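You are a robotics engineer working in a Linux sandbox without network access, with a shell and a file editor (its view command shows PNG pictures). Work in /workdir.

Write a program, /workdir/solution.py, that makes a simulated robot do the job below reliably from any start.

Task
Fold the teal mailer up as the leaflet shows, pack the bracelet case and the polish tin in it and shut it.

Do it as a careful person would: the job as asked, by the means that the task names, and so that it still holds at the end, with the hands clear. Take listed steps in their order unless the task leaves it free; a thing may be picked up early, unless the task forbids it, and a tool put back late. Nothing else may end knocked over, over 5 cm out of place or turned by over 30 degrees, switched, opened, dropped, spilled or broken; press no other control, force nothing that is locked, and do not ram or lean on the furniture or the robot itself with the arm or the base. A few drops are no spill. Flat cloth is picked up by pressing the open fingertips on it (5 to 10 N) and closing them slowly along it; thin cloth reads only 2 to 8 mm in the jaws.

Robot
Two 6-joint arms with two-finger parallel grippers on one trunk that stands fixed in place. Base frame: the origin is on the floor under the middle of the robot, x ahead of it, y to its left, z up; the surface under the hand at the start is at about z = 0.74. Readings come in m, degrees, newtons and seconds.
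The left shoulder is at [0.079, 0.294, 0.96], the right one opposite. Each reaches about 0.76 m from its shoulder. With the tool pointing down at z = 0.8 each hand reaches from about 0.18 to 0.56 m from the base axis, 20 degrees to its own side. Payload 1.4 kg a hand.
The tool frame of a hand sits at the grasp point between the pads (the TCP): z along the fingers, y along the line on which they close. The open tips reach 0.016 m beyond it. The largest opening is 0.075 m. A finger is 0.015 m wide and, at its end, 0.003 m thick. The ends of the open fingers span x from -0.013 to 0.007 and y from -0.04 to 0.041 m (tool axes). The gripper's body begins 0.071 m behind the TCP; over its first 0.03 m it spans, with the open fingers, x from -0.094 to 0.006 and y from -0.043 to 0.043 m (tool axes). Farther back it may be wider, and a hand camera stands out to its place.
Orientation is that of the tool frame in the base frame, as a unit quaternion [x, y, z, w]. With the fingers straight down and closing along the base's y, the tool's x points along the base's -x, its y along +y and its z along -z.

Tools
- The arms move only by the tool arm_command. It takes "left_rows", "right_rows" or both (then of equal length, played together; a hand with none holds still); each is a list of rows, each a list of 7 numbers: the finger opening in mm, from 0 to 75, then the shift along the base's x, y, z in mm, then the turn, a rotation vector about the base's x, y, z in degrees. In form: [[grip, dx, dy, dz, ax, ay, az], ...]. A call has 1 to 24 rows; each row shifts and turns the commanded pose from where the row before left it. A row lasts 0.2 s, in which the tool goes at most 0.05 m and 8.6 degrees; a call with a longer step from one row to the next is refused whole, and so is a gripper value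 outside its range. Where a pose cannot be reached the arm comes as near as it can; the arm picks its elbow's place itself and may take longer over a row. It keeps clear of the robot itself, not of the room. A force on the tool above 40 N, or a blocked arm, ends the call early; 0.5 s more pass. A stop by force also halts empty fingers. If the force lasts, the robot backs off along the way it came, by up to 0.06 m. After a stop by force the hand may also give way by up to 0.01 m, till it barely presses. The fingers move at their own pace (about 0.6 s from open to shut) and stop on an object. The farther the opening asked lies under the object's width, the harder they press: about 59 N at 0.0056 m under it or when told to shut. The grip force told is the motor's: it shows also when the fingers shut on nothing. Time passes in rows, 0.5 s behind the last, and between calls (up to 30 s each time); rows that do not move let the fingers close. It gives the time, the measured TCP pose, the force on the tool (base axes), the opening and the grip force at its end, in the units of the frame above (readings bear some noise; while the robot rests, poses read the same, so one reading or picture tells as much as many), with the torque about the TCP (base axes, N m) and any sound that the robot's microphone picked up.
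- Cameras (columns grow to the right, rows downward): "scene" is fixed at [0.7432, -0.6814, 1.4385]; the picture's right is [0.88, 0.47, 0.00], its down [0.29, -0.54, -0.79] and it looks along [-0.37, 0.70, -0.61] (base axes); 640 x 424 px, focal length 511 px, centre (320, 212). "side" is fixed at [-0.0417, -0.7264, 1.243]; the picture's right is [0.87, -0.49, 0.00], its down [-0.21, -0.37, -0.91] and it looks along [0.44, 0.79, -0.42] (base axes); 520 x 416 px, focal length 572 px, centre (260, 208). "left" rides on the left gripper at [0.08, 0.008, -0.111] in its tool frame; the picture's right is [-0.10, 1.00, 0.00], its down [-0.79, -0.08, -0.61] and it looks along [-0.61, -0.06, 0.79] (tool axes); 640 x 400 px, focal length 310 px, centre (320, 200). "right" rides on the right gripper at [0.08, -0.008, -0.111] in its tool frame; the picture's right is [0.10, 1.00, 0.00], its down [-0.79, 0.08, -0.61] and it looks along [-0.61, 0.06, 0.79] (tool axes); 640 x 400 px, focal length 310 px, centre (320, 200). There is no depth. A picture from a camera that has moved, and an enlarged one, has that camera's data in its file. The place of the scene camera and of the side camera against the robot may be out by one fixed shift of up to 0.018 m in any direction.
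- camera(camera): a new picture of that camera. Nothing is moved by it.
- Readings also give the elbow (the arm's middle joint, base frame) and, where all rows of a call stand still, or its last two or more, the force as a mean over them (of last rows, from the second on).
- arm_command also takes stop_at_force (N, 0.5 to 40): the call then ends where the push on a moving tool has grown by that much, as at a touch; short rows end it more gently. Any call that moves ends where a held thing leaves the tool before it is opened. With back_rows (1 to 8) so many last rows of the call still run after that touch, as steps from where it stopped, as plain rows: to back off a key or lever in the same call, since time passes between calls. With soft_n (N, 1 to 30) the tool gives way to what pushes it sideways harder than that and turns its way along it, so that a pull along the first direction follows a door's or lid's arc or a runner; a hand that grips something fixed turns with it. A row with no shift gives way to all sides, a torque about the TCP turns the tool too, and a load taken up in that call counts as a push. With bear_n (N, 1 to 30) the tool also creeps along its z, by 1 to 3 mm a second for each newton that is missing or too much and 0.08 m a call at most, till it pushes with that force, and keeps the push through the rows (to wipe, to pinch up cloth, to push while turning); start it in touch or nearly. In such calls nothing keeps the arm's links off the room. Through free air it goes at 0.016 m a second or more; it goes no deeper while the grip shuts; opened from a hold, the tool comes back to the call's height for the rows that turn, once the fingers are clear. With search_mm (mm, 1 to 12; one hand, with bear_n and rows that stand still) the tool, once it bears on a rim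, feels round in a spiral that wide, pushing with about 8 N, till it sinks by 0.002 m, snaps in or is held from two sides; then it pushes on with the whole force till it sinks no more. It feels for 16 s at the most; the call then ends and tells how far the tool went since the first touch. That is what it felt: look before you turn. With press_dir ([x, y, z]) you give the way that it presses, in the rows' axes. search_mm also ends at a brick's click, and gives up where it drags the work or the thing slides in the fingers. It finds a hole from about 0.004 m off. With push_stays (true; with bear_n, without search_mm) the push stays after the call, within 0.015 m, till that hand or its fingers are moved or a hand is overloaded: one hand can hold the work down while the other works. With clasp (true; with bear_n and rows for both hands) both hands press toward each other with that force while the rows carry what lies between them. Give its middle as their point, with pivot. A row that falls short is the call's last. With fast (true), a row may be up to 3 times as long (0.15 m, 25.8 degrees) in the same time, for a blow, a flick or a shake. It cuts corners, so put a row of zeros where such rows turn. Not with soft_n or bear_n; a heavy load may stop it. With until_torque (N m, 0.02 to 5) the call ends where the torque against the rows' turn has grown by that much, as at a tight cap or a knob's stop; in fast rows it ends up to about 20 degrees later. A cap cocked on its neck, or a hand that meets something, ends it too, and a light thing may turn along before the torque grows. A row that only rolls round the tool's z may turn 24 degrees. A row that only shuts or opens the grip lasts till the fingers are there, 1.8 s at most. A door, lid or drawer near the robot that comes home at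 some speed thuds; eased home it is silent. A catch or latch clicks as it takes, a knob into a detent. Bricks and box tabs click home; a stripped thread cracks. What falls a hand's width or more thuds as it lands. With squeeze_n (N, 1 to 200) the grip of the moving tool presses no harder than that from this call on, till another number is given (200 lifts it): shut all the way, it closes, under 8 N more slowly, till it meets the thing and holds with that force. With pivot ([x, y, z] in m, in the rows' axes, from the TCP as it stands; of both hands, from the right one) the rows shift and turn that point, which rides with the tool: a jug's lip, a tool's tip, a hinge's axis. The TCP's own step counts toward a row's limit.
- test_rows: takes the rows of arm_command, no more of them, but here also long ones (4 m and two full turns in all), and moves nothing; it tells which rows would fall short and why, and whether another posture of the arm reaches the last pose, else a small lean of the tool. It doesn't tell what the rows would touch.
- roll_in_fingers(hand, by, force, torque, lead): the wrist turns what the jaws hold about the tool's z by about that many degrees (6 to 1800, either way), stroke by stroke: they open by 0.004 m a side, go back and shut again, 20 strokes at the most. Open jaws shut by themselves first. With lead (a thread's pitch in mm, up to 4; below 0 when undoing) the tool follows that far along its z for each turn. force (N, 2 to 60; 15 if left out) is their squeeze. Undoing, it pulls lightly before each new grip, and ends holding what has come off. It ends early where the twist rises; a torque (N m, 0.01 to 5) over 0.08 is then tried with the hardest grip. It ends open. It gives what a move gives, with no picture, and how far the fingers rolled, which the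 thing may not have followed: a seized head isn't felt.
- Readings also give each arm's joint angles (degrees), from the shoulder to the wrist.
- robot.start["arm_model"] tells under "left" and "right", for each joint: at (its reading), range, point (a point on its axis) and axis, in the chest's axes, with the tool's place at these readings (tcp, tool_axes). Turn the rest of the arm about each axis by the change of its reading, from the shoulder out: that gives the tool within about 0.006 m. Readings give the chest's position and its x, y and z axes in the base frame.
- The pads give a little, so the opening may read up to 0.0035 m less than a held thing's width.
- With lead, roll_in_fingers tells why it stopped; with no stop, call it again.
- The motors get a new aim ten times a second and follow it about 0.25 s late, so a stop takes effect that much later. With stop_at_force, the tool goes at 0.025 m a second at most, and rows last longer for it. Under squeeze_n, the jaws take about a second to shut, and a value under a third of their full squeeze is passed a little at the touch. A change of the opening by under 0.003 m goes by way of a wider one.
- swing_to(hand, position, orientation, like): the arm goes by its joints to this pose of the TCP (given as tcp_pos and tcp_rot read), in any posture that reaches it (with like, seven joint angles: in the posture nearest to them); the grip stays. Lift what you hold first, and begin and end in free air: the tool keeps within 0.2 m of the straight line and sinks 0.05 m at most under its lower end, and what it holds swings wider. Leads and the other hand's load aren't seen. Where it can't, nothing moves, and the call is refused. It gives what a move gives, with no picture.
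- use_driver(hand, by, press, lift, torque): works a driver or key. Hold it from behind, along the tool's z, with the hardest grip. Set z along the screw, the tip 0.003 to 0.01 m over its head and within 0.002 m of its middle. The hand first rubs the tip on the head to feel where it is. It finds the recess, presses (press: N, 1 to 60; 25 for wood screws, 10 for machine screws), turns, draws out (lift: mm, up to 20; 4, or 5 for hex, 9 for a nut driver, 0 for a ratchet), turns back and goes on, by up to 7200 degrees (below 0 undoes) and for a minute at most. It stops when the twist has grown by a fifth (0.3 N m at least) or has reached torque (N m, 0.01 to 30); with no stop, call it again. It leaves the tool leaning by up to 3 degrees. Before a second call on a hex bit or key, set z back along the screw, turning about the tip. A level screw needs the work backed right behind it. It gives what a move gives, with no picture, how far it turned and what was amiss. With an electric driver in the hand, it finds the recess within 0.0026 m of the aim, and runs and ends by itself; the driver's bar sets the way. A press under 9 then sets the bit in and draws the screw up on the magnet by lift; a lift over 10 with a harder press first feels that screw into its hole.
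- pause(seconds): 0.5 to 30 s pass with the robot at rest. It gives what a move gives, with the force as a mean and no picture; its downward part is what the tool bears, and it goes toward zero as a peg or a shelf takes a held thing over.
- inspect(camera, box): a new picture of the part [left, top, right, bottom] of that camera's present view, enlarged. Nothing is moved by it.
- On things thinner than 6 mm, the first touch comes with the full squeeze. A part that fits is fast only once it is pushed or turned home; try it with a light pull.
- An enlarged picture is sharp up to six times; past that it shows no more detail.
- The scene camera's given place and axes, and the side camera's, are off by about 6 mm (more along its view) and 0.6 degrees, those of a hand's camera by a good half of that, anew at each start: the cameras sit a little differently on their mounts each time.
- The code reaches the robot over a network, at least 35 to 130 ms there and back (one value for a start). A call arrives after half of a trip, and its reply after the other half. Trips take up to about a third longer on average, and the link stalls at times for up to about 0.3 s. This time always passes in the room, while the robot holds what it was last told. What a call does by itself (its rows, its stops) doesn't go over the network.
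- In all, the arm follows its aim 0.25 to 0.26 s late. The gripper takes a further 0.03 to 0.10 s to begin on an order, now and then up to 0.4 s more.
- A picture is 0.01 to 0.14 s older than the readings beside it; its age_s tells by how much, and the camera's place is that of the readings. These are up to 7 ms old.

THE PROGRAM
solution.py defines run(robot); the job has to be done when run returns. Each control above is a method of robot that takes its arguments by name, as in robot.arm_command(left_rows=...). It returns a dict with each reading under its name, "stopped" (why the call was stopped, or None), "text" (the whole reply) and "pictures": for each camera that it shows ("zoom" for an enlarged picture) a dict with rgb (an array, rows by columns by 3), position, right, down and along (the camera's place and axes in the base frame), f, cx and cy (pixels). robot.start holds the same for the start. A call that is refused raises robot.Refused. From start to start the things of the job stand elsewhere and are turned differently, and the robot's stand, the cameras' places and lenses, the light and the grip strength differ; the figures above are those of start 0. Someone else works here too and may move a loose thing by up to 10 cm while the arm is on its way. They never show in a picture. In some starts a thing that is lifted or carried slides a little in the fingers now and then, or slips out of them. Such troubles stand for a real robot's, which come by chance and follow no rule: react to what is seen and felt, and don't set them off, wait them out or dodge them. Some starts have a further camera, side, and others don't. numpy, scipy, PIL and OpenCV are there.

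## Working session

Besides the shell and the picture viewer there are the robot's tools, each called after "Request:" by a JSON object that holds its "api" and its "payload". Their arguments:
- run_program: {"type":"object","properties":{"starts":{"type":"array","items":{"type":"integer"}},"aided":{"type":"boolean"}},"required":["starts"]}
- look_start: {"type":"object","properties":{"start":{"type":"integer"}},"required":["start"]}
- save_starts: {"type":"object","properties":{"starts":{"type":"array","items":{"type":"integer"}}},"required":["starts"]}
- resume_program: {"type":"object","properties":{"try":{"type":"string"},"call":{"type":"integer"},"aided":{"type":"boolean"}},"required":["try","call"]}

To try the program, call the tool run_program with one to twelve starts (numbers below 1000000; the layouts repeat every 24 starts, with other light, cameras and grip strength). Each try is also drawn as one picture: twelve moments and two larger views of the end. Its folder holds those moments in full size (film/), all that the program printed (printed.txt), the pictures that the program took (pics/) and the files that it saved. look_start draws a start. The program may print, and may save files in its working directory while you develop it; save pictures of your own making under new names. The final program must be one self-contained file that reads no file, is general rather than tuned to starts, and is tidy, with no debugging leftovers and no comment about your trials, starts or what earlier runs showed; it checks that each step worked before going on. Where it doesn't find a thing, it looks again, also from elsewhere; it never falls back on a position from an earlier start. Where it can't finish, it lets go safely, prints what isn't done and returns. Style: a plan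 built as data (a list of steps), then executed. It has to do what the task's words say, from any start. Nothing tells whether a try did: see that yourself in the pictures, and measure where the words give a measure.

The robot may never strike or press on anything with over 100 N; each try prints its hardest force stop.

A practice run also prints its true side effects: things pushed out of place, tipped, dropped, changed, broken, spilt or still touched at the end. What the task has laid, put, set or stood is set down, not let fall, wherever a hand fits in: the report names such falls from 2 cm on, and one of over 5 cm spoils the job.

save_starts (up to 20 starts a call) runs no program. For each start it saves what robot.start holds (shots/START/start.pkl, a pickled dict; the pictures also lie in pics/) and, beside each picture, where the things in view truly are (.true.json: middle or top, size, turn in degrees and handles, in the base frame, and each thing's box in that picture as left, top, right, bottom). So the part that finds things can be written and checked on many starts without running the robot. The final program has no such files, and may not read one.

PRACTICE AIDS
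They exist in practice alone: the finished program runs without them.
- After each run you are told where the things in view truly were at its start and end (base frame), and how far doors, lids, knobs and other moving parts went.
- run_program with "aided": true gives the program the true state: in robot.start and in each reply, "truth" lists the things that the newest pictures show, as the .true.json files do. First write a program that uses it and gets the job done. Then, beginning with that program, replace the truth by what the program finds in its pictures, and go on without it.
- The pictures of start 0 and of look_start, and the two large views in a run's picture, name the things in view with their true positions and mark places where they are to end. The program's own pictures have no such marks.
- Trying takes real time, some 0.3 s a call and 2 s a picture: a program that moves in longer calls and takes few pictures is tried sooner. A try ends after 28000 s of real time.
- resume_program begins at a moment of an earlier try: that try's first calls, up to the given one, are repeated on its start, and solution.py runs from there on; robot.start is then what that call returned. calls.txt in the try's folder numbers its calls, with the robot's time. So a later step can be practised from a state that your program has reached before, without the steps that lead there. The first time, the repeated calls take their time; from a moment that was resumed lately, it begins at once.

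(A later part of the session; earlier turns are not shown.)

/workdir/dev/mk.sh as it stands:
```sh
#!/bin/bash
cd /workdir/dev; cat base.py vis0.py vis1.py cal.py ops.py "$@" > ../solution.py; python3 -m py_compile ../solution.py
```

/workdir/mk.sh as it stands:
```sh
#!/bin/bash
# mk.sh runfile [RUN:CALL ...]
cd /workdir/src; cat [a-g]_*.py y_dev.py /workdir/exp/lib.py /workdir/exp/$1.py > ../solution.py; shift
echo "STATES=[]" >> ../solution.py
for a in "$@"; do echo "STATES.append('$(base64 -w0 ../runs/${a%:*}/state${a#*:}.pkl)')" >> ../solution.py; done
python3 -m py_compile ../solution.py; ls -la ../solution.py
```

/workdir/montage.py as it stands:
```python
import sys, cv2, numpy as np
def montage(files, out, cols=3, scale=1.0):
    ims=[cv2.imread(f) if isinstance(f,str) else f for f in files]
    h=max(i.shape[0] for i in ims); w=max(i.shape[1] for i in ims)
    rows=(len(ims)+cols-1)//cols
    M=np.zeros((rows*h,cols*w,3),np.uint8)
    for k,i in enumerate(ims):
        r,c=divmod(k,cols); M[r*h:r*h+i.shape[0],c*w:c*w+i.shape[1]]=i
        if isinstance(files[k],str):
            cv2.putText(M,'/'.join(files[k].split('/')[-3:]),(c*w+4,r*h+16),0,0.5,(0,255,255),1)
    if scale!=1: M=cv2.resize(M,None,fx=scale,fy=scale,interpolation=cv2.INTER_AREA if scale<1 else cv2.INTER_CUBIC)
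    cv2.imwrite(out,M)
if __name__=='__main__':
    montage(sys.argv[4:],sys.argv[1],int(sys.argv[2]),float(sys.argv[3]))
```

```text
truly, at the start (base frame, m): teal mailer middle [0.444, 0.077, 0.741], turned -164.0 degrees; bracelet case middle [0.458, 0.427, 0.748], turned -10.0 degrees; teal mailer inside top [0.444, 0.076, 0.742], turned -164.0 degrees; polish tin middle [0.344, -0.245, 0.748], turned -66.0 degrees; teal mailer right back ear middle [0.359, -0.042, 0.741], turned to 0.0 degrees (shut 90.0, open 0.0); teal mailer inner wall middle [0.402, 0.226, 0.741], turned to -0.0 degrees (shut 90.0, open 0.0); teal mailer wall top middle [0.41, 0.196, 0.741], turned to -0.0 degrees (shut 90.0, open 0.0); teal mailer right front ear middle [0.309, 0.134, 0.741], turned to -0.0 degrees (shut 90.0, open 0.0); teal mailer front wall middle [0.419, 0.167, 0.741], turned to -0.0 degrees (shut 90.0, open 0.0); teal mailer right lid wing middle [0.395, -0.13, 0.741], turned to 0.0 degrees (shut 90.0, open 0.0); teal mailer right side middle [0.334, 0.046, 0.741], turned to -0.0 degrees (shut 90.0, open 0.0); teal mailer back wall middle [0.469, -0.013, 0.741], turned to -0.0 degrees (shut 90.0, open 0.0); teal mailer lid middle [0.494, -0.099, 0.741], turned to -0.0 degrees (shut 90.0, open 0.0); teal mailer left front ear middle [0.529, 0.196, 0.741], turned to -0.0 degrees (shut 90.0, open 0.0); teal mailer lid flap middle [0.517, -0.181, 0.741], turned to -0.0 degrees (shut 90.0, open 0.0); teal mailer left side middle [0.554, 0.108, 0.741], turned to -0.0 degrees (shut 90.0, open 0.0)
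truly, at the end (base frame, m): teal mailer middle [0.409, 0.127, 0.741], turned 179.0 degrees; teal mailer wall top middle [0.41, 0.189, 0.798], turned to 88.8 degrees (shut 90.0, open 0.0); teal mailer front wall middle [0.41, 0.192, 0.77], turned to 89.5 degrees (shut 90.0, open 0.0); teal mailer inner wall middle [0.41, 0.187, 0.77], turned to 90.7 degrees (shut 90.0, open 0.0); teal mailer lid flap middle [0.41, 0.183, 0.768], turned to 85.3 degrees (shut 90.0, open 0.0); teal mailer lid middle [0.409, 0.121, 0.795], turned to 94.4 degrees (shut 90.0, open 0.0); teal mailer right lid wing middle [0.328, 0.125, 0.774], turned to 95.3 degrees (shut 90.0, open 0.0); teal mailer right side middle [0.323, 0.128, 0.77], turned to 89.7 degrees (shut 90.0, open 0.0); teal mailer left side middle [0.495, 0.126, 0.77], turned to 90.6 degrees (shut 90.0, open 0.0); teal mailer back wall middle [0.408, 0.061, 0.77], turned to 88.0 degrees (shut 90.0, open 0.0); copper face plate middle [0.4, -0.6, 0.747], turned -90.0 degrees
truly, parts that move: teal mailer right back ear turns from 90 (shut) to 0 (open) degrees: 0 at the start, -10.2 to 153.1 on the way, 89.5 at the end; teal mailer inner wall turns from 90 (shut) to 0 (open) degrees: -0 at the start, -0.1 to 105.2 on the way, 90.7 at the end; teal mailer wall top turns from 90 (shut) to 0 (open) degrees: -0 at the start, -0 to 101.5 on the way, 88.8 at the end; teal mailer right front ear turns from 90 (shut) to 0 (open) degrees: -0 at the start, -10 to 153.5 on the way, 89.6 at the end; teal mailer front wall turns from 90 (shut) to 0 (open) degrees: -0 at the start, -0.1 to 90.7 on the way, 89.5 at the end; teal mailer right lid wing turns from 90 (shut) to 0 (open) degrees: 0 at the start, 0 to 161.8 on the way, 95.3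 at the end; teal mailer right side turns from 90 (shut) to 0 (open) degrees: -0 at the start, -0 to 145.7 on the way, 89.7 at the end; teal mailer back wall turns from 90 (shut) to 0 (open) degrees: -0 at the start, -11.1 to 90.4 on the way, 88 at the end
The mailer is folded, packed and shut.

start 107: the program ran to its end; ended at 429 s after 299 calls; force stops 0; side effects: none; picture: runs/080_start107/film.png
truly, at the start (base frame, m): teal mailer middle [0.44, 0.057, 0.741], turned 152.0 degrees; bracelet case middle [0.532, 0.422, 0.748], turned 91.0 degrees; teal mailer inside top [0.439, 0.056, 0.742], turned 152.0 degrees; polish tin middle [0.422, -0.312, 0.748], turned -91.0 degrees; teal mailer right front ear middle [0.382, 0.192, 0.741], turned to -0.0 degrees (shut 90.0, open 0.0); teal mailer lid middle [0.354, -0.104, 0.741], turned to -0.0 degrees (shut 90.0, open 0.0); teal mailer lid flap middle [0.314, -0.179, 0.741], turned to -0.0 degrees (shut 90.0, open 0.0); teal mailer right side middle [0.339, 0.111, 0.741], turned to -0.0 degrees (shut 90.0, open 0.0); teal mailer right lid wing middle [0.261, -0.058, 0.741], turned to 0.0 degrees (shut 90.0, open 0.0); teal mailer back wall middle [0.396, -0.025, 0.741], turned to -0.0 degrees (shut 90.0, open 0.0); teal mailer left lid wing middle [0.444, -0.156, 0.741], turned to 0.0 degrees (shut 90.0, open 0.0); teal mailer front wall middle [0.484, 0.139, 0.741], turned to -0.0 degrees (shut 90.0, open 0.0); teal mailer wall top middle [0.498, 0.167, 0.741], turned to -0.0 degrees (shut 90.0, open 0.0); teal mailer right back ear middle [0.296, 0.03, 0.741], turned to 0.0 degrees (shut 90.0, open 0.0); teal mailer inner wall middle [0.512, 0.194, 0.741], turned to -0.0 degrees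 (shut 90.0, open 0.0); teal mailer left back ear middle [0.498, -0.077, 0.741], turned to 0.0 degrees (shut 90.0, open 0.0)
truly, at the end (base frame, m): teal mailer middle [0.414, 0.039, 0.741], turned 177.0 degrees; bracelet case middle [0.532, 0.422, 0.748], turned 91.0 degrees; teal mailer inside top [0.414, 0.038, 0.742], turned 177.0 degrees; polish tin middle [0.394, 0.35, 0.748], turned -42.0 degrees; teal mailer lid flap middle [0.399, -0.229, 0.741], turned to 0.2 degrees (shut 90.0, open 0.0); teal mailer inner wall middle [0.422, 0.187, 0.773], turned to 1.3 degrees (shut 90.0, open 0.0); teal mailer wall top middle [0.42, 0.159, 0.762], turned to 1.2 degrees (shut 90.0, open 0.0); teal mailer right lid wing middle [0.3, -0.141, 0.741], turned to 0.2 degrees (shut 90.0, open 0.0); teal mailer lid middle [0.404, -0.143, 0.741], turned to -0.1 degrees (shut 90.0, open 0.0); teal mailer right front ear middle [0.359, 0.105, 0.771], turned to 88.4 degrees (shut 90.0, open 0.0); teal mailer front wall middle [0.419, 0.13, 0.751], turned to 20.2 degrees (shut 90.0, open 0.0); teal mailer left lid wing middle [0.506, -0.152, 0.748], turned to 18.0 degrees (shut 90.0, open 0.0); teal mailer left front ear middle [0.482, 0.098, 0.776], turned to 90.1 degrees (shut 90.0, open 0.0); teal mailer right side middle [0.326, 0.044, 0.77], turned to 86.3 degrees (shut 90.0, open 0.0); copper face plate middle [0.5, -0.6, 0.747], turned -90.0 degrees; teal mailer back wall middle [0.409, -0.054, 0.741], turned to -0.1 degrees (shut 90.0, open 0.0)
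truly, parts that move: teal mailer right front ear turns from 90 (shut) to 0 (open) degrees: -0 at the start, -10 to 151.8 on the way, 88.4 at the end; teal mailer lid turns from 90 (shut) to 0 (open) degrees: -0 at the start, -0.8 to 13.4 on the way, -0.1 at the end; teal mailer lid flap turns from 90 (shut) to 0 (open) degrees: -0 at the start, -0 to 0.3 on the way, 0.2 at the end; teal mailer right side turns from 90 (shut) to 0 (open) degrees: -0 at the start, -0.1 to 145.7 on the way, 86.3 at the end; teal mailer right lid wing turns from 90 (shut) to 0 (open) degrees: 0 at the start, 0 to 0.2 on the way, 0.2 at the end; teal mailer back wall turns from 90 (shut) to 0 (open) degrees: -0 at the start, -13.9 to 7.2 on the way, -0.1 at the end; teal mailer left lid wing turns from 90 (shut) to 0 (open) degrees: 0 at the start, 0 to 36.3 on the way, 18 at the end; teal mailer front wall turns from 90 (shut) to 0 (open) degrees: -0 at the start, -0.4 to 41.3 on the way, 20.2 at the end
Could not lift the front wall: it did not take.
Not done: lift the front wall; straighten the far side; straighten the near side; fold the front wall up; crease the wall top; roll the inner wall over the ears; click the tabs home; fold the far wing; slide the tray along; fold the near wing; lift the back wall; fold the flap; fold the back wall up; pack the bracelet case; pack the polish tin; lead the lid over and tuck the flap in; press the lid shut.

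start 108: the program ran to its end; ended at 878 s after 564 calls; force stops 0; side effects: none; picture: runs/080_start108/film.png
truly, at the start (base frame, m): teal mailer middle [0.465, -0.106, 0.741], turned -22.0 degrees; bracelet case middle [0.559, 0.334, 0.748], turned -121.0 degrees; teal mailer inside top [0.466, -0.104, 0.742], turned -22.0 degrees; polish tin middle [0.396, -0.386, 0.748], turned -83.0 degrees; teal mailer left front ear middle [0.325, -0.147, 0.741], turned to -0.0 degrees (shut 90.0, open 0.0); teal mailer left side middle [0.359, -0.062, 0.741], turned to -0.0 degrees (shut 90.0, open 0.0); teal mailer wall top middle [0.419, -0.22, 0.741], turned to -0.0 degrees (shut 90.0, open 0.0); teal mailer front wall middle [0.43, -0.192, 0.741], turned to -0.0 degrees (shut 90.0, open 0.0); teal mailer inner wall middle [0.407, -0.249, 0.741], turned to -0.0 degrees (shut 90.0, open 0.0); teal mailer left back ear middle [0.394, 0.022, 0.741], turned to 0.0 degrees (shut 90.0, open 0.0); teal mailer back wall middle [0.501, -0.019, 0.741], turned to -0.0 degrees (shut 90.0, open 0.0); teal mailer right front ear middle [0.537, -0.233, 0.741], turned to -0.0 degrees (shut 90.0, open 0.0); teal mailer right side middle [0.572, -0.149, 0.741], turned to -0.0 degrees (shut 90.0, open 0.0); teal mailer left lid wing middle [0.439, 0.106, 0.741], turned to 0.0 degrees (shut 90.0, open 0.0); teal mailer right back ear middle [0.606, -0.064, 0.741], turned to 0.0 degrees (shut 90.0, open 0.0); teal mailer lid middle [0.534, 0.064, 0.741], turned to -0.0 degrees (shut 90.0, open 0.0)
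truly, at the end (base frame, m): teal mailer middle [0.415, -0.13, 0.741], turned 2.0 degrees; teal mailer wall top middle [0.418, -0.193, 0.798], turned to 89.4 degrees (shut 90.0, open 0.0); teal mailer front wall middle [0.418, -0.195, 0.77], turned to 89.5 degrees (shut 90.0, open 0.0); teal mailer inner wall middle [0.417, -0.19, 0.77], turned to 90.1 degrees (shut 90.0, open 0.0); teal mailer lid flap middle [0.417, -0.187, 0.768], turned to 85.1 degrees (shut 90.0, open 0.0); teal mailer left side middle [0.329, -0.133, 0.77], turned to 89.7 degrees (shut 90.0, open 0.0); teal mailer left lid wing middle [0.335, -0.13, 0.774], turned to 94.9 degrees (shut 90.0, open 0.0); teal mailer lid middle [0.415, -0.125, 0.795], turned to 94.5 degrees (shut 90.0, open 0.0); teal mailer right side middle [0.502, -0.127, 0.77], turned to 89.6 degrees (shut 90.0, open 0.0); teal mailer left back ear middle [0.356, -0.07, 0.769], turned to 89.5 degrees (shut 90.0, open 0.0); teal mailer back wall middle [0.413, -0.065, 0.77], turned to 88.0 degrees (shut 90.0, open 0.0); copper face plate middle [0.45, -0.7, 0.747], turned -90.0 degrees; leaflet middle [0.737, -0.156, 0.873], turned -99.0 degrees
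truly, parts that move: teal mailer left front ear turns from 90 (shut) to 0 (open) degrees: -0 at the start, -9.8 to 149.9 on the way, 89.6 at the end; teal mailer left side turns from 90 (shut) to 0 (open) degrees: -0 at the start, -0 to 145.6 on the way, 89.7 at the end; teal mailer wall top turns from 90 (shut) to 0 (open) degrees: -0 at the start, -0 to 103 on the way, 89.4 at the end; teal mailer front wall turns from 90 (shut) to 0 (open) degrees: -0 at the start, -0.1 to 90.6 on the way, 89.5 at the end; teal mailer inner wall turns from 90 (shut) to 0 (open) degrees: -0 at the start, -0 to 106.2 on the way, 90.1 at the end; teal mailer left back ear turns from 90 (shut) to 0 (open) degrees: 0 at the start, -10 to 150.3 on the way, 89.5 at the end; teal mailer back wall turns from 90 (shut) to 0 (open) degrees: -0 at the start, -11.3 to 90.5 on the way, 88 at the end; teal mailer right front ear turns from 90 (shut) to 0 (open) degrees: -0 at the start, -2.5 to 154.8 on the way, 89.6 at the end
The mailer is folded, packed and shut.

start 109: the program ran to its end; ended at 921 s after 592 calls; force stops 0; side effects: none; picture: runs/080_start109/film.png
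truly, at the start (base frame, m): teal mailer middle [0.457, 0.171, 0.741], turned 147.0 degrees; bracelet case middle [0.523, 0.462, 0.748], turned -21.0 degrees; teal mailer inside top [0.456, 0.17, 0.742], turned 147.0 degrees; polish tin middle [0.417, -0.217, 0.748], turned -151.0 degrees; teal mailer lid flap middle [0.31, -0.052, 0.741], turned to -0.0 degrees (shut 90.0, open 0.0); teal mailer lid middle [0.357, 0.019, 0.741], turned to -0.0 degrees (shut 90.0, open 0.0); teal mailer right lid wing middle [0.268, 0.073, 0.741], turned to 0.0 degrees (shut 90.0, open 0.0); teal mailer left lid wing middle [0.442, -0.041, 0.741], turned to 0.0 degrees (shut 90.0, open 0.0); teal mailer back wall middle [0.406, 0.094, 0.741], turned to -0.0 degrees (shut 90.0, open 0.0); teal mailer right back ear middle [0.311, 0.158, 0.741], turned to 0.0 degrees (shut 90.0, open 0.0); teal mailer left back ear middle [0.502, 0.032, 0.741], turned to 0.0 degrees (shut 90.0, open 0.0); teal mailer right side middle [0.361, 0.234, 0.741], turned to -0.0 degrees (shut 90.0, open 0.0); teal mailer left side middle [0.553, 0.109, 0.741], turned to -0.0 degrees (shut 90.0, open 0.0); teal mailer right front ear middle [0.412, 0.311, 0.741], turned to -0.0 degrees (shut 90.0, open 0.0); teal mailer front wall middle [0.508, 0.249, 0.741], turned to -0.0 degrees (shut 90.0, open 0.0); teal mailer wall top middle [0.525, 0.275, 0.741], turned to -0.0 degrees (shut 90.0, open 0.0)
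truly, at the end (base frame, m): teal mailer middle [0.436, 0.128, 0.741], turned -178.0 degrees; teal mailer wall top middle [0.433, 0.19, 0.798], turned to 89.0 degrees (shut 90.0, open 0.0); teal mailer front wall middle [0.433, 0.192, 0.77], turned to 89.5 degrees (shut 90.0, open 0.0); teal mailer inner wall middle [0.433, 0.187, 0.77], turned to 90.4 degrees (shut 90.0, open 0.0); teal mailer lid flap middle [0.434, 0.184, 0.768], turned to 85.4 degrees (shut 90.0, open 0.0); teal mailer right lid wing middle [0.355, 0.122, 0.774], turned to 93.8 degrees (shut 90.0, open 0.0); teal mailer right side middle [0.349, 0.125, 0.77], turned to 89.6 degrees (shut 90.0, open 0.0); teal mailer lid middle [0.436, 0.122, 0.795], turned to 94.4 degrees (shut 90.0, open 0.0); copper face plate middle [0.45, -0.55, 0.747], turned -90.0 degrees; teal mailer left lid wing middle [0.516, 0.127, 0.774], turned to 95.7 degrees (shut 90.0, open 0.0); teal mailer left side middle [0.521, 0.131, 0.77], turned to 90.8 degrees (shut 90.0, open 0.0); teal mailer back wall middle [0.438, 0.062, 0.77], turned to 88.1 degrees (shut 90.0, open 0.0); straight brass ray middle [0.342, -0.697, 0.745], turned 86.0 degrees; straight brass ray middle [0.498, -0.697, 0.745], turned 87.0 degrees; leaflet middle [0.729, 0.108, 0.873], turned -100.0 degrees
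truly, parts that move: teal mailer lid flap turns from 90 (shut) to 0 (open) degrees: -0 at the start, -0 to 116.4 on the way, 85.4 at the end; teal mailer lid turns from 90 (shut) to 0 (open) degrees: -0 at the start, -0.6 to 94.6 on the way, 94.4 at the end; teal mailer right lid wing turns from 90 (shut) to 0 (open) degrees: 0 at the start, 0 to 160.2 on the way, 93.8 at the end; teal mailer left lid wing turns from 90 (shut) to 0 (open) degrees: 0 at the start, 0 to 163.7 on the way, 95.7 at the end; teal mailer back wall turns from 90 (shut) to 0 (open) degrees: -0 at the start, -10.6 to 90.5 on the way, 88.1 at the end; teal mailer right back ear turns from 90 (shut) to 0 (open) degrees: 0 at the start, -12.7 to 152.2 on the way, 90 at the end; teal mailer left back ear turns from 90 (shut) to 0 (open) degrees: 0 at the start, -2.3 to 162.2 on the way, 91 at the end; teal mailer right side turns from 90 (shut) to 0 (open) degrees: -0 at the start, -0 to 146.9 on the way, 89.6 at the end
The mailer is folded, packed and shut.

start 110: the program ran to its end; ended at 862 s after 598 calls; force stops 0; side effects: none; picture: runs/080_start110/film.png
truly, at the start (base frame, m): teal mailer middle [0.472, 0.066, 0.741], turned -159.0 degrees; bracelet case middle [0.441, 0.301, 0.748], turned 9.0 degrees; teal mailer inside top [0.473, 0.065, 0.742], turned -159.0 degrees; polish tin middle [0.437, -0.324, 0.748], turned -73.0 degrees; teal mailer right back ear middle [0.398, -0.06, 0.741], turned to 0.0 degrees (shut 90.0, open 0.0); teal mailer right lid wing middle [0.441, -0.145, 0.741], turned to 0.0 degrees (shut 90.0, open 0.0); teal mailer right side middle [0.365, 0.026, 0.741], turned to -0.0 degrees (shut 90.0, open 0.0); teal mailer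 back wall middle [0.505, -0.021, 0.741], turned to -0.0 degrees (shut 90.0, open 0.0); teal mailer right front ear middle [0.333, 0.111, 0.741], turned to -0.0 degrees (shut 90.0, open 0.0); teal mailer lid middle [0.537, -0.105, 0.741], turned to -0.0 degrees (shut 90.0, open 0.0); teal mailer lid flap middle [0.567, -0.184, 0.741], turned to -0.0 degrees (shut 90.0, open 0.0); teal mailer front wall middle [0.439, 0.153, 0.741], turned to -0.0 degrees (shut 90.0, open 0.0); teal mailer wall top middle [0.429, 0.182, 0.741], turned to -0.0 degrees (shut 90.0, open 0.0); teal mailer left back ear middle [0.612, 0.021, 0.741], turned to 0.0 degrees (shut 90.0, open 0.0); teal mailer left lid wing middle [0.635, -0.071, 0.741], turned to 0.0 degrees (shut 90.0, open 0.0); teal mailer inner wall middle [0.418, 0.211, 0.741], turned to -0.0 degrees (shut 90.0, open 0.0)
truly, at the end (base frame, m): teal mailer middle [0.429, 0.125, 0.741], turned -176.0 degrees; teal mailer wall top middle [0.425, 0.188, 0.798], turned to 88.7 degrees (shut 90.0, open 0.0); teal mailer front wall middle [0.425, 0.19, 0.77], turned to 89.5 degrees (shut 90.0, open 0.0); teal mailer inner wall middle [0.425, 0.185, 0.77], turned to 90.6 degrees (shut 90.0, open 0.0); teal mailer lid flap middle [0.425, 0.181, 0.768], turned to 85.1 degrees (shut 90.0, open 0.0); teal mailer lid middle [0.43, 0.12, 0.795], turned to 94.7 degrees (shut 90.0, open 0.0); teal mailer right lid wing middle [0.348, 0.116, 0.774], turned to 91.3 degrees (shut 90.0, open 0.0); teal mailer right side middle [0.344, 0.119, 0.77], turned to 90.3 degrees (shut 90.0, open 0.0); teal mailer left side middle [0.515, 0.132, 0.77], turned to 90.7 degrees (shut 90.0, open 0.0); teal mailer back wall middle [0.434, 0.06, 0.77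], turned to 88.0 degrees (shut 90.0, open 0.0); copper face plate middle [0.45, -0.65, 0.747], turned -90.0 degrees
truly, parts that move: teal mailer right back ear turns from 90 (shut) to 0 (open) degrees: 0 at the start, -11 to 158 on the way, 89.7 at the end; teal mailer right lid wing turns from 90 (shut) to 0 (open) degrees: 0 at the start, 0 to 155.5 on the way, 91.3 at the end; teal mailer right side turns from 90 (shut) to 0 (open) degrees: -0 at the start, -0.1 to 146.1 on the way, 90.3 at the end; teal mailer back wall turns from 90 (shut) to 0 (open) degrees: -0 at the start, -10.7 to 90.4 on the way, 88 at the end; teal mailer right front ear turns from 90 (shut) to 0 (open) degrees: -0 at the start, -10.7 to 156.6 on the way, 89.6 at the end; teal mailer lid turns from 90 (shut) to 0 (open) degrees: -0 at the start, -0.5 to 94.8 on the way, 94.7 at the end; teal mailer lid flap turns from 90 (shut) to 0 (open) degrees: -0 at the start, -0 to 117.6 on the way, 85.1 at the end; teal mailer front wall turns from 90 (shut) to 0 (open) degrees: -0 at the start, -0.2 to 90.5 on the way, 89.5 at the end
The mailer is folded, packed and shut.

start 111: the program ran to its end; ended at 871 s after 595 calls; force stops 0; side effects: none; picture: runs/080_start111/film.png
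truly, at the start (base frame, m): teal mailer middle [0.464, -0.172, 0.741], turned 0.0 degrees; bracelet case middle [0.431, 0.302, 0.748], turned -16.0 degrees; teal mailer inside top [0.464, -0.171, 0.742], turned 0.0 degrees; polish tin middle [0.495, -0.39, 0.748], turned -136.0 degrees; teal mailer left lid wing middle [0.361, 0.015, 0.741], turned to 0.0 degrees (shut 90.0, open 0.0); teal mailer lid flap middle [0.466, 0.096, 0.741], turned to -0.0 degrees (shut 90.0, open 0.0); teal mailer left front ear middle [0.349, -0.263, 0.741], turned to -0.0 degrees (shut 90.0, open 0.0); teal mailer lid middle [0.465, 0.011, 0.741], turned to -0.0 degrees (shut 90.0, open 0.0); teal mailer left back ear middle [0.35, -0.08, 0.741], turned to 0.0 degrees (shut 90.0, open 0.0); teal mailer left side middle [0.349, -0.171, 0.741], turned to -0.0 degrees (shut 90.0, open 0.0); teal mailer front wall middle [0.463, -0.265, 0.741], turned to -0.0 degrees (shut 90.0, open 0.0); teal mailer wall top middle [0.463, -0.296, 0.741], turned to -0.0 degrees (shut 90.0, open 0.0); teal mailer inner wall middle [0.463, -0.327, 0.741], turned to -0.0 degrees (shut 90.0, open 0.0); teal mailer back wall middle [0.464, -0.079, 0.741], turned to -0.0 degrees (shut 90.0, open 0.0); teal mailer right lid wing middle [0.569, 0.013, 0.741], turned to 0.0 degrees (shut 90.0, open 0.0); teal mailer right front ear middle [0.577, -0.264, 0.741], turned to -0.0 degrees (shut 90.0, open 0.0)
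truly, at the end (base frame, m): teal mailer middle [0.403, -0.138, 0.741], turned 1.0 degrees; teal mailer wall top middle [0.405, -0.2, 0.798], turned to 93.6 degrees (shut 90.0, open 0.0); teal mailer front wall middle [0.405, -0.203, 0.77], turned to 89.5 degrees (shut 90.0, open 0.0); teal mailer inner wall middle [0.405, -0.197, 0.77], turned to 85.7 degrees (shut 90.0, open 0.0); teal mailer lid flap middle [0.405, -0.194, 0.768], turned to 85.2 degrees (shut 90.0, open 0.0); teal mailer left side middle [0.317, -0.14, 0.77], turned to 89.6 degrees (shut 90.0, open 0.0); teal mailer left lid wing middle [0.323, -0.137, 0.774], turned to 95.5 degrees (shut 90.0, open 0.0); teal mailer lid middle [0.403, -0.132, 0.795], turned to 94.7 degrees (shut 90.0, open 0.0); teal mailer right side middle [0.489, -0.136, 0.77], turned to 90.4 degrees (shut 90.0, open 0.0); teal mailer left back ear middle [0.345, -0.077, 0.769], turned to 89.5 degrees (shut 90.0, open 0.0); teal mailer back wall middle [0.402, -0.072, 0.77], turned to 88.0 degrees (shut 90.0, open 0.0); copper face plate middle [0.5, -0.7, 0.747], turned -90.0 degrees
truly, parts that move: teal mailer left lid wing turns from 90 (shut) to 0 (open) degrees: 0 at the start, -0.2 to 161.2 on the way, 95.5 at the end; teal mailer lid flap turns from 90 (shut) to 0 (open) degrees: -0 at the start, -0 to 115.4 on the way, 85.2 at the end; teal mailer left front ear turns from 90 (shut) to 0 (open) degrees: -0 at the start, -8.6 to 153.8 on the way, 89.6 at the end; teal mailer lid turns from 90 (shut) to 0 (open) degrees: -0 at the start, -0.6 to 94.7 on the way, 94.7 at the end; teal mailer left back ear turns from 90 (shut) to 0 (open) degrees: 0 at the start, -8.8 to 155 on the way, 89.5 at the end; teal mailer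 left side turns from 90 (shut) to 0 (open) degrees: -0 at the start, -21.4 to 145.1 on the way, 89.6 at the end; teal mailer front wall turns from 90 (shut) to 0 (open) degrees: -0 at the start, -0.2 to 90.9 on the way, 89.5 at the end; teal mailer wall top turns from 90 (shut) to 0 (open) degrees: -0 at the start, -0 to 98.9 on the way, 93.6 at the end
The mailer is folded, packed and shut.
```

```bash
cd /workdir; ls runs/080_start107 runs/080_start107/pics | tail -40; tail -50 runs/080_start107/calls.txt | cut -c1-150; cat src/y_dev.py | cut -c1-260; cat exp/b.py
```

```text
248_zoom.json
248_zoom.png
249_right.json
249_right.png
256_right.json
256_right.png
264_right.json
264_right.png
271_right.json
271_right.png
279_right.json
279_right.png
283_left.json
283_left.png
294_left.json
294_left.png
295_zoom.json
295_zoom.png
296_zoom.json
296_zoom.png
299_left.json
299_left.png
311_left.json
311_left.png
312_zoom.json
312_zoom.png
313_zoom.json
313_zoom.png
314_right.json
314_right.png
316_left.json
316_left.png
319_left.json
319_left.png
331_left.json
331_left.png
332_zoom.json
332_zoom.png
333_zoom.json
333_zoom.png
250 362.2 s arm_command
251 366.8 s pause
252 369.6 s arm_command
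253 371.0 s arm_command
254 371.9 s arm_command
255 372.0 s camera
256 372.6 s inspect
257 372.7 s inspect
258 374.0 s arm_command
259 374.8 s arm_command
260 374.8 s camera
261 376.2 s arm_command
262 377.2 s arm_command
263 379.3 s arm_command
264 380.3 s arm_command
265 383.1 s arm_command
266 384.1 s arm_command
267 388.6 s pause
268 391.4 s arm_command
269 392.8 s arm_command
270 393.8 s arm_command
271 393.8 s camera
272 394.5 s inspect
273 394.6 s inspect
274 395.2 s camera
275 396.8 s arm_command
276 396.9 s camera
277 398.2 s arm_command
278 399.3 s arm_command
279 399.3 s camera
280 400.5 s arm_command
281 401.5 s arm_command
282 403.8 s arm_command
283 404.8 s arm_command
284 407.6 s arm_command
285 408.6 s arm_command
286 413.1 s pause
287 416.0 s arm_command
288 417.4 s arm_command
289 418.3 s arm_command
290 418.4 s camera
291 419.0 s inspect
292 419.1 s inspect
293 421.0 s arm_command
294 422.1 s arm_command
295 422.9 s arm_command
296 424.3 s arm_command
297 425.4 s arm_command
298 426.2 s arm_command
299 429.3 s arm_command
import pickle,io,base64,time
np.set_printoptions(precision=1,suppress=True,linewidth=200)
LOG=open('log.txt','w'); CALLS=[0]; TRUTH={}; JOB=[None]; ROBOT=[None]; OVER=[True]
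def log(*a):
    print(*[np.round(x,1) if isinstance(x,(np.ndarray,float)) else x for x in a],file=LOG); LOG.flush()
def short(n): return ''.join(w[0] for w in n.split()) if ' ' in n else n
class Spy:
    Refused=Exception
    def __init__(s,r): s.r=r; s.start=r.start; s.Refused=r.Refused; ROBOT[0]=s
    def __getattr__(s,name):
        def f(**k):
            r=getattr(s.r,name)(**k); CALLS[0]+=1; j=JOB[0]
            if r.get('truth'):
                t=r['truth']; t=t['things'] if isinstance(t,dict) else t
                if r.get('pictures'): TRUTH['new']={x['name']:x for x in t}; TRUTH.update(TRUTH['new'])
            ex=[l for l in r['text'].split('\n') if not l.startswith(('time:','left_','right_','chest ','stops so far','left joints allow','right joints allow','truth'))]
            if ex and name not in('camera','inspect'): log('  [%d]'%CALLS[0],' | '.join(ex)[:230])
            if 'time' in r: TRUTH['time']=r['time']
            return r
        return f
def true_angles(j,new=True):
    nf={'right':'near','left':'far'} if j.state.mirror[1,1]>0 else {'right':'far','left':'near'}; out={}
    for n,x in (TRUTH.get('new',{}) if new else TRUTH).items():
        if n.startswith('teal mailer ') and 'now' in x:
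            w=n[12:].replace('lid flap','flap').replace('lid wing','wing').split(); w[0]=nf.get(w[0],w[0]); out[' '.join(w)]=x['now']
    return out
_play=Link.play
def play(s,parts,*a):
    try: return _play(s,parts,*a)
    finally:
        j=JOB[0]
        for arm in parts: open('data.txt','a').write(repr([CALLS[0],arm.name,parts[arm][-1][0].tolist(),arm.pose.tolist(),arm.joints.tolist(),arm.force.tolist(),arm.torque.tolist(),apply(j.pose(arm),TIP).tolist(),arm.width,arm.squeeze])+'\n')
Link.play=play
_update=Tracker.update; SEEN={}
def update(s,view,camera):
    j=JOB[0]; arm=s.link.arms.get(camera); before=j.pose(arm) if arm else None; p0=s['place']; sh=_update(s,view,camera); ta=true_angles(j); txt=[]
    for n in CREASES:
        if n in ta and (abs(ta[n]-SEEN.get(n,0))>1.5 or abs(ta[n]-s[n])>4) and s.sigma(n)<15: txt.append('%s=%.0f/%.0f~%.0f'%(short(n),ta[n],s[n],s.sigma(n))); SEEN[n]=ta[n]
    m=TRUTH.get('new',{}).get('teal mailer')
    if m:
        tr=np.array([(m['yaw']+90)%180-90,m['centre'][0]*1000,m['centre'][1]*1000]); txt.append('B%s err%s'%(tr.round(),(s['place']-tr).round()))
        if m['tilt']: txt.append('TILT %s'%m['tilt'])
    if arm: now=j.pose(arm); txt.append('d%s %.1f'%((apply(now,TIP)-apply(before,TIP)).round(),np.linalg.norm(rotvec(now[:3,:3]@before[:3,:3].T))))
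    log(CALLS[0],camera,'%.2f'%sh,*txt)
    if OVER[0]:
        i,p,n,o,J=s.linearise(view,camera); im=np.uint8(view.rgb[...,::-1]).copy(); im[view.hidden>0]//=2
        for q,f in zip(p,o): cv2.circle(im,tuple(np.int32(q*8)),7,(0,0,255) if f else (0,255,255),-1,cv2.LINE_AA,3)
        cv2.imwrite('o%03d_%s.png'%(CALLS[0],camera),im[::-1,::-1] if arm else im)
    return sh
Tracker.update=update
def peek(j,tag,arm=None,at=None,half=170,cam='scene'):
    at=(apply(j.pose(arm),TIP) if arm else np.zeros(3)) if at is None else np.array(at,float)
    cam=cam if cam in j.fixed else 'scene'; v=j.fixed[cam]; P=apply(j.state.place(),at); p=v.project(P); w=half*v.focal/v.depth(P)
    view=j.link.picture(cam,[*np.maximum(p-[w,.66*w],0),*np.minimum(p+[w,.66*w],v.size)]); cv2.imwrite('v%03d_%s.png'%(CALLS[0],tag),np.uint8(view.rgb[...,::-1]))
    ta=true_angles(j); txt=['%s=%.0f'%(short(n),x) for n,x in ta.items() if abs(x-SEEN.get(n,0))>1.5]; SEEN.update(ta); m=TRUTH.get('new',{}).get('teal mailer',{})
    log(CALLS[0],'>>',tag,*txt,'tilt %s'%m['tilt'] if m.get('tilt') else '',*(('F',(j.state.place()[:3,:3].T@arm.force).round(),'tip',apply(j.pose(arm),TIP).round(),'w',arm.width) if arm else ()))
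Hands.peek=peek
Hands.peek_scan=lambda j,n,b,m:log('   scan',short(n),b,'true',true_angles(j,False).get(n),'margin',m)
def cheat(j):
    for n,x in true_angles(j,False).items(): j.state.expect(n,x,1)
def begin(robot,cls):
    j=JOB[0]=cls(Spy(robot)); return j
def save(j):
    class P(pickle.Pickler):
        def persistent_id(s,o):
            if o is ROBOT[0]: return 'robot'
            if isinstance(o,type) and globals().get(o.__name__) is o and o.__module__==Hands.__module__: return o.__name__
            if o is red_tint or o is blue_tint: return o.__name__
            if isinstance(o,np.ndarray) and o.size>50000 and o.dtype!=bool: return 'none'
    with open(f'state{CALLS[0]}.pkl','wb') as f: j.table.grid=None; P(f).dump((j,CALLS[0],SEEN)); j.table.grid=Table().grid
    log('saved',CALLS[0],'t',TRUTH.get('time'))
def restore(robot):
    spy=Spy(robot)
    class U(pickle.Unpickler):
        def persistent_load(s,p): return spy if p=='robot' else None if p=='none' else globals()[p]
    j,CALLS[0],seen=min((U(io.BytesIO(base64.b64decode(x))).load() for x in STATES),key=lambda x:sum(np.abs(a.pose[:3,3]-1000*np.array(robot.start[n+'_tcp_pos'])).sum()+np.abs(a.joints-np.array(robot.start[n+'_joint angles'])[a.JOINTS]).sum() for n,a in x[0].l
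    if hasattr(j,'table'): j.table.grid=Table().grid
    return j
def peek_thing(j,t,score):
    x=TRUTH.get('new',{}).get(t.name); p=t.pose[:3,3]
    log('   thing',t.name[:3],'%.2f'%score,p[:2].round(),*(('err',(p-np.array(x['centre'])*1000-[0,0,8.5]).round(),'tilt',x['tilt']) if x else ()))
Hands.peek_thing=peek_thing
def steps_run(j,first=0,last=99):
    import traceback
    for i,(what,action,check,tries) in enumerate(PLAN):
        if first<=i<=last:
            log('##',i,what,'t=%.0f'%TRUTH.get('time',0)); c=CALLS[0]
            try: r=carry_out(j,action,check,tries)
            except Exception: r=traceback.format_exc()
            if CALLS[0]>c and not r: j.next_step=i+1; save(j)
            if r: log('!! FAILED',i,what,r); print('FAILED',i,what,r[-300:]); return False
    return True
_scan=Tracker.scan
def scan(s,view,camera,name,angles):
    j=JOB[0]; r=j.link.robot; j.link.robot=None
    keep={k:getattr(view,k) for k in('pose','given','focal','centre','size')}
    pickle.dump((dict(x=s.x,P=s.P,pivot=s.pivot,mirror=s.mirror),{n:a.__dict__ for n,a in s.link.arms.items()},keep,cv2.imencode('.png',np.uint8(view.rgb+.5))[1],camera,name,true_angles(j,False)),open('scan%03d.pkl'%CALLS[0],'wb'))
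    j.link.robot=r; return _scan(s,view,camera,name,angles)
Tracker.scan=scan
def resync(j,robot,call):
    CALLS[0]=call
    for a in j.link.arms.values(): a.read(robot.start); a.command=a.pose.copy(); a.grip=a.width
def run(robot):
    if robot.start['time']<1:
        j=begin(robot,Job)
        if steps_run(j,0,99):
            j.hover(j.front,way(hand((70,0,150),-N),75))
            for k in range(3): j.link.picture(j.front.name); log('creep',{short(n):x for n,x in true_angles(j).items() if n in('lid','flap','back wall')}); j.wait(30)
        return
    j=restore(robot); n=getattr(j,'next_step',20 if robot.start['time']>700 else 11)
    steps_run(j,n,{}.get(n,99))
```

View /workdir/runs/080_start103/film.png

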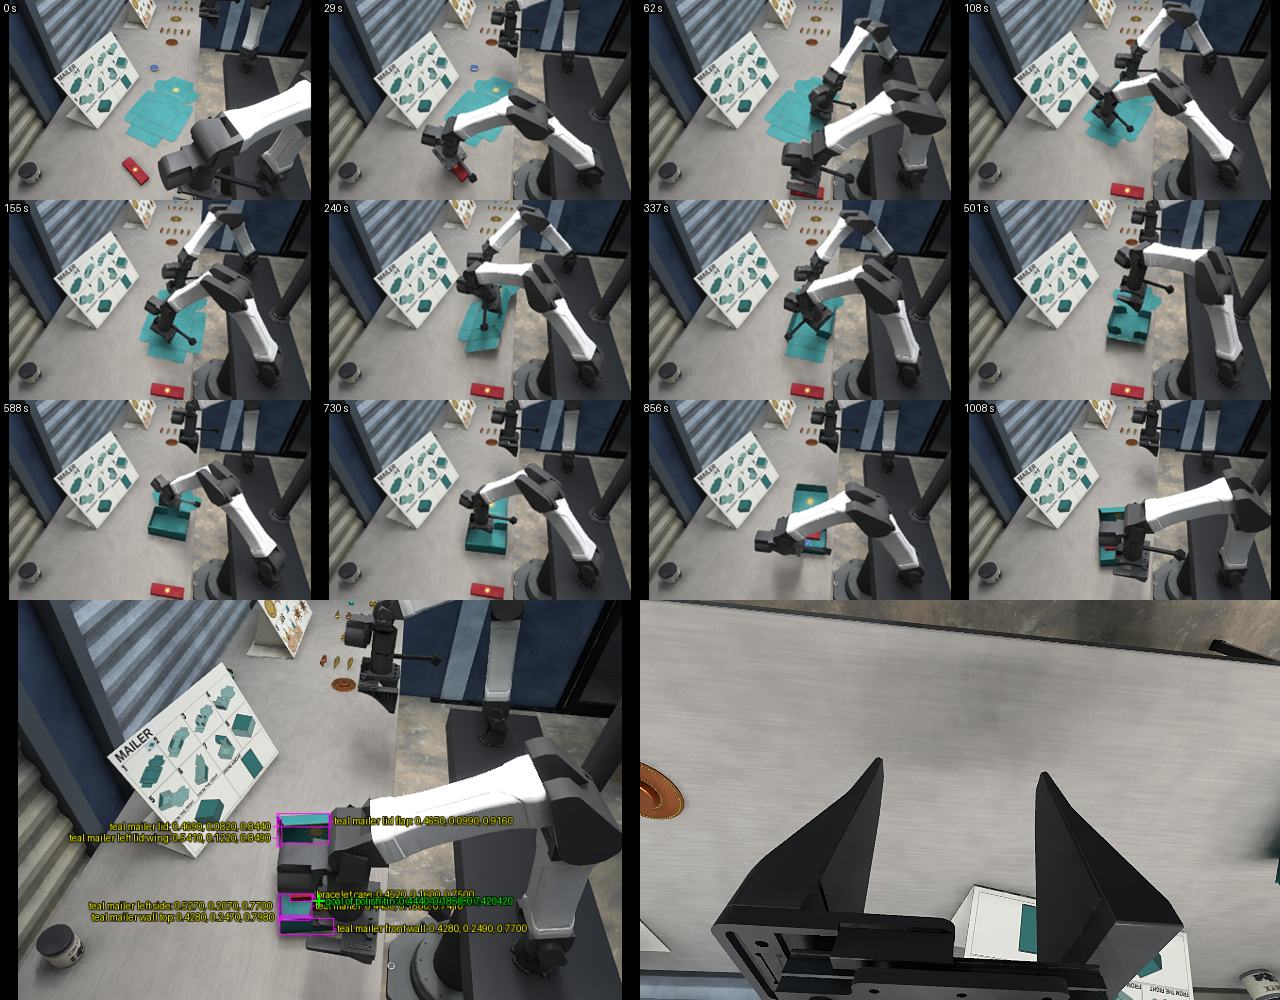

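```bash
cd /workdir && P=runs/080_start107/pics; python3 montage.py pics/m.png 4 0.6 $P/294_left.png $P/295_zoom.png $P/296_zoom.png $P/299_left.png $P/311_left.png $P/312_zoom.png $P/313_zoom.png $P/314_right.png $P/316_left.png $P/331_left.png $P/332_zoom.png $P/333_zoom.png; ls runs/080_start103/pics | grep png | tail -62 | tr '\n' ' '; tail -95 runs/080_start103/calls.txt | awk '{printf "%s:%s:%s ", $1,$2,substr($4,1,4)}'
```

```text
394_left.png 419_zoom.png 420_zoom.png 421_left.png 427_right.png 440_right.png 445_left.png 454_left.png 459_left.png 472_right.png 473_zoom.png 474_zoom.png 479_right.png 493_right.png 497_left.png 509_left.png 515_right.png 535_right.png 541_right.png 553_left.png 556_left.png 558_left.png 567_left.png 568_left.png 577_left.png 578_left.png 581_left.png 583_left.png 591_left.png 592_left.png 601_left.png 602_left.png 605_left.png 609_right.png 618_left.png 634_zoom.png 635_zoom.png 636_left.png 645_zoom.png 646_zoom.png 647_left.png 649_left.png 653_right.png 663_zoom.png 664_zoom.png 667_zoom.png 668_zoom.png 669_left.png 671_left.png 676_right.png 687_zoom.png 688_zoom.png 691_zoom.png 692_zoom.png 693_left.png 695_left.png 700_right.png 710_zoom.png 711_zoom.png 714_zoom.png 715_zoom.png 716_left.png 572:884.2:arm_ 573:885.2:arm_ 574:886.3:arm_ 575:887.1:arm_ 576:888.0:arm_ 577:890.4:arm_ 578:891.5:arm_ 579:891.6:insp 580:891.8:insp 581:891.9:came 582:894.5:arm_ 583:895.6:arm_ 584:896.4:arm_ 585:901.0:paus 586:904.3:arm_ 587:907.1:arm_ 588:908.5:arm_ 589:908.7:insp 590:908.8:insp 591:909.0:came 592:913.0:arm_ 593:913.2:came 594:915.1:arm_ 595:916.1:arm_ 596:918.5:arm_ 597:918.7:came 598:920.7:arm_ 599:923.0:arm_ 600:924.5:arm_ 601:925.7:arm_ 602:926.9:arm_ 603:928.2:arm_ 604:929.5:arm_ 605:930.3:arm_ 606:933.3:arm_ 607:933.5:insp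 608:933.6:insp 609:935.5:arm_ 610:937.2:arm_ 611:937.4:insp 612:937.5:insp 613:937.6:came 614:941.6:arm_ 615:941.7:came 616:943.8:arm_ 617:944.8:arm_ 618:947.3:arm_ 619:948.4:arm_ 620:948.5:came 621:950.5:arm_ 622:952.8:arm_ 623:954.3:arm_ 624:955.5:arm_ 625:956.8:arm_ 626:958.0:arm_ 627:959.3:arm_ 628:960.1:arm_ 629:963.4:arm_ 630:963.5:insp 631:963.6:insp 632:965.5:arm_ 633:967.2:arm_ 634:967.3:insp 635:967.4:insp 636:967.6:came 637:971.5:arm_ 638:971.6:came 639:973.5:arm_ 640:974.5:arm_ 641:977.2:arm_ 642:978.0:arm_ 643:978.2:came 644:980.2:arm_ 645:982.4:arm_ 646:983.9:arm_ 647:985.1:arm_ 648:986.4:arm_ 649:987.6:arm_ 650:988.8:arm_ 651:989.7:arm_ 652:992.9:arm_ 653:993.2:insp 654:993.3:insp 655:995.2:arm_ 656:996.7:arm_ 657:996.8:insp 658:996.9:insp 659:997.1:came 660:1000.7:arm_ 661:1001.9:arm_ 662:1002.8:arm_ 663:1004.0:arm_ 664:1005.2:arm_ 665:1006.1:arm_ 666:1007.8:arm_ 
```

View /workdir/pics/m.png

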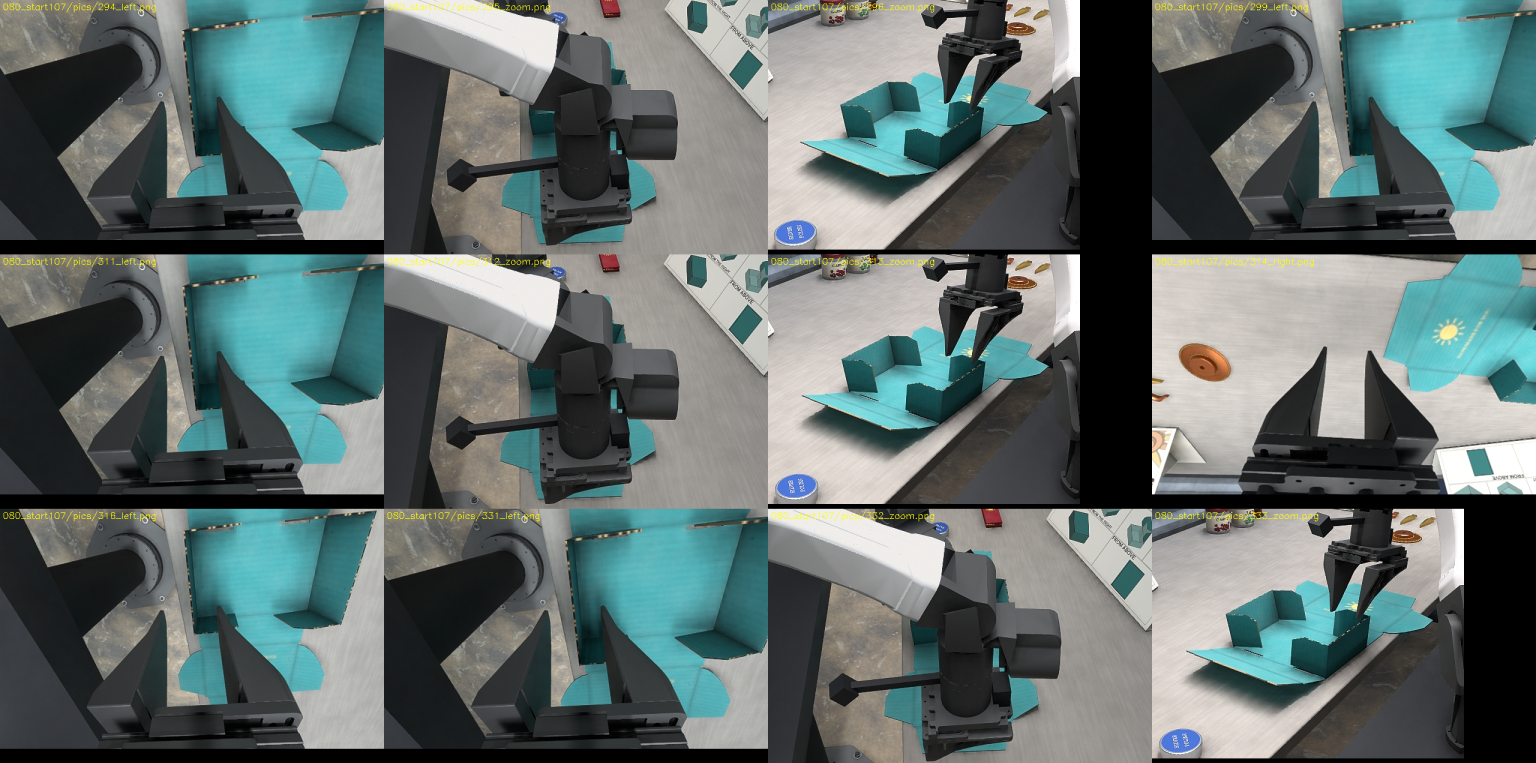

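```bash
cd /workdir && P=runs/080_start103/pics; python3 montage.py pics/m.png 4 0.6 $P/609_right.png $P/618_left.png $P/634_zoom.png $P/635_zoom.png $P/636_left.png $P/646_zoom.png $P/647_left.png $P/649_left.png $P/653_right.png $P/664_zoom.png $P/668_zoom.png $P/715_zoom.png; sed -n 535,572p runs/080_start103/calls.txt | awk '{printf "%s:%s:%s ", $1,$2,substr($4,1,4)}'; ./mk.sh b
```

```text
535:838.0:arm_ 536:841.5:arm_ 537:841.6:came 538:842.0:came 539:842.8:arm_ 540:843.9:arm_ 541:845.5:arm_ 542:846.6:arm_ 543:847.6:arm_ 544:849.3:arm_ 545:850.7:arm_ 546:852.1:arm_ 547:852.2:came 548:852.5:came 549:855.8:arm_ 550:855.9:came 551:858.0:arm_ 552:859.1:arm_ 553:860.9:arm_ 554:861.0:came 555:863.0:arm_ 556:866.7:arm_ 557:868.4:arm_ 558:869.4:arm_ 559:870.5:arm_ 560:871.5:arm_ 561:872.5:arm_ 562:874.0:arm_ 563:874.1:came 564:875.2:arm_ 565:876.2:arm_ 566:877.5:arm_ 567:878.7:arm_ 568:879.8:arm_ 569:880.8:arm_ 570:881.9:arm_ 571:882.9:arm_ 572:884.2:arm_ -rw-r--r-- 1 agent agent 108495 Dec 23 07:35 ../solution.py
```

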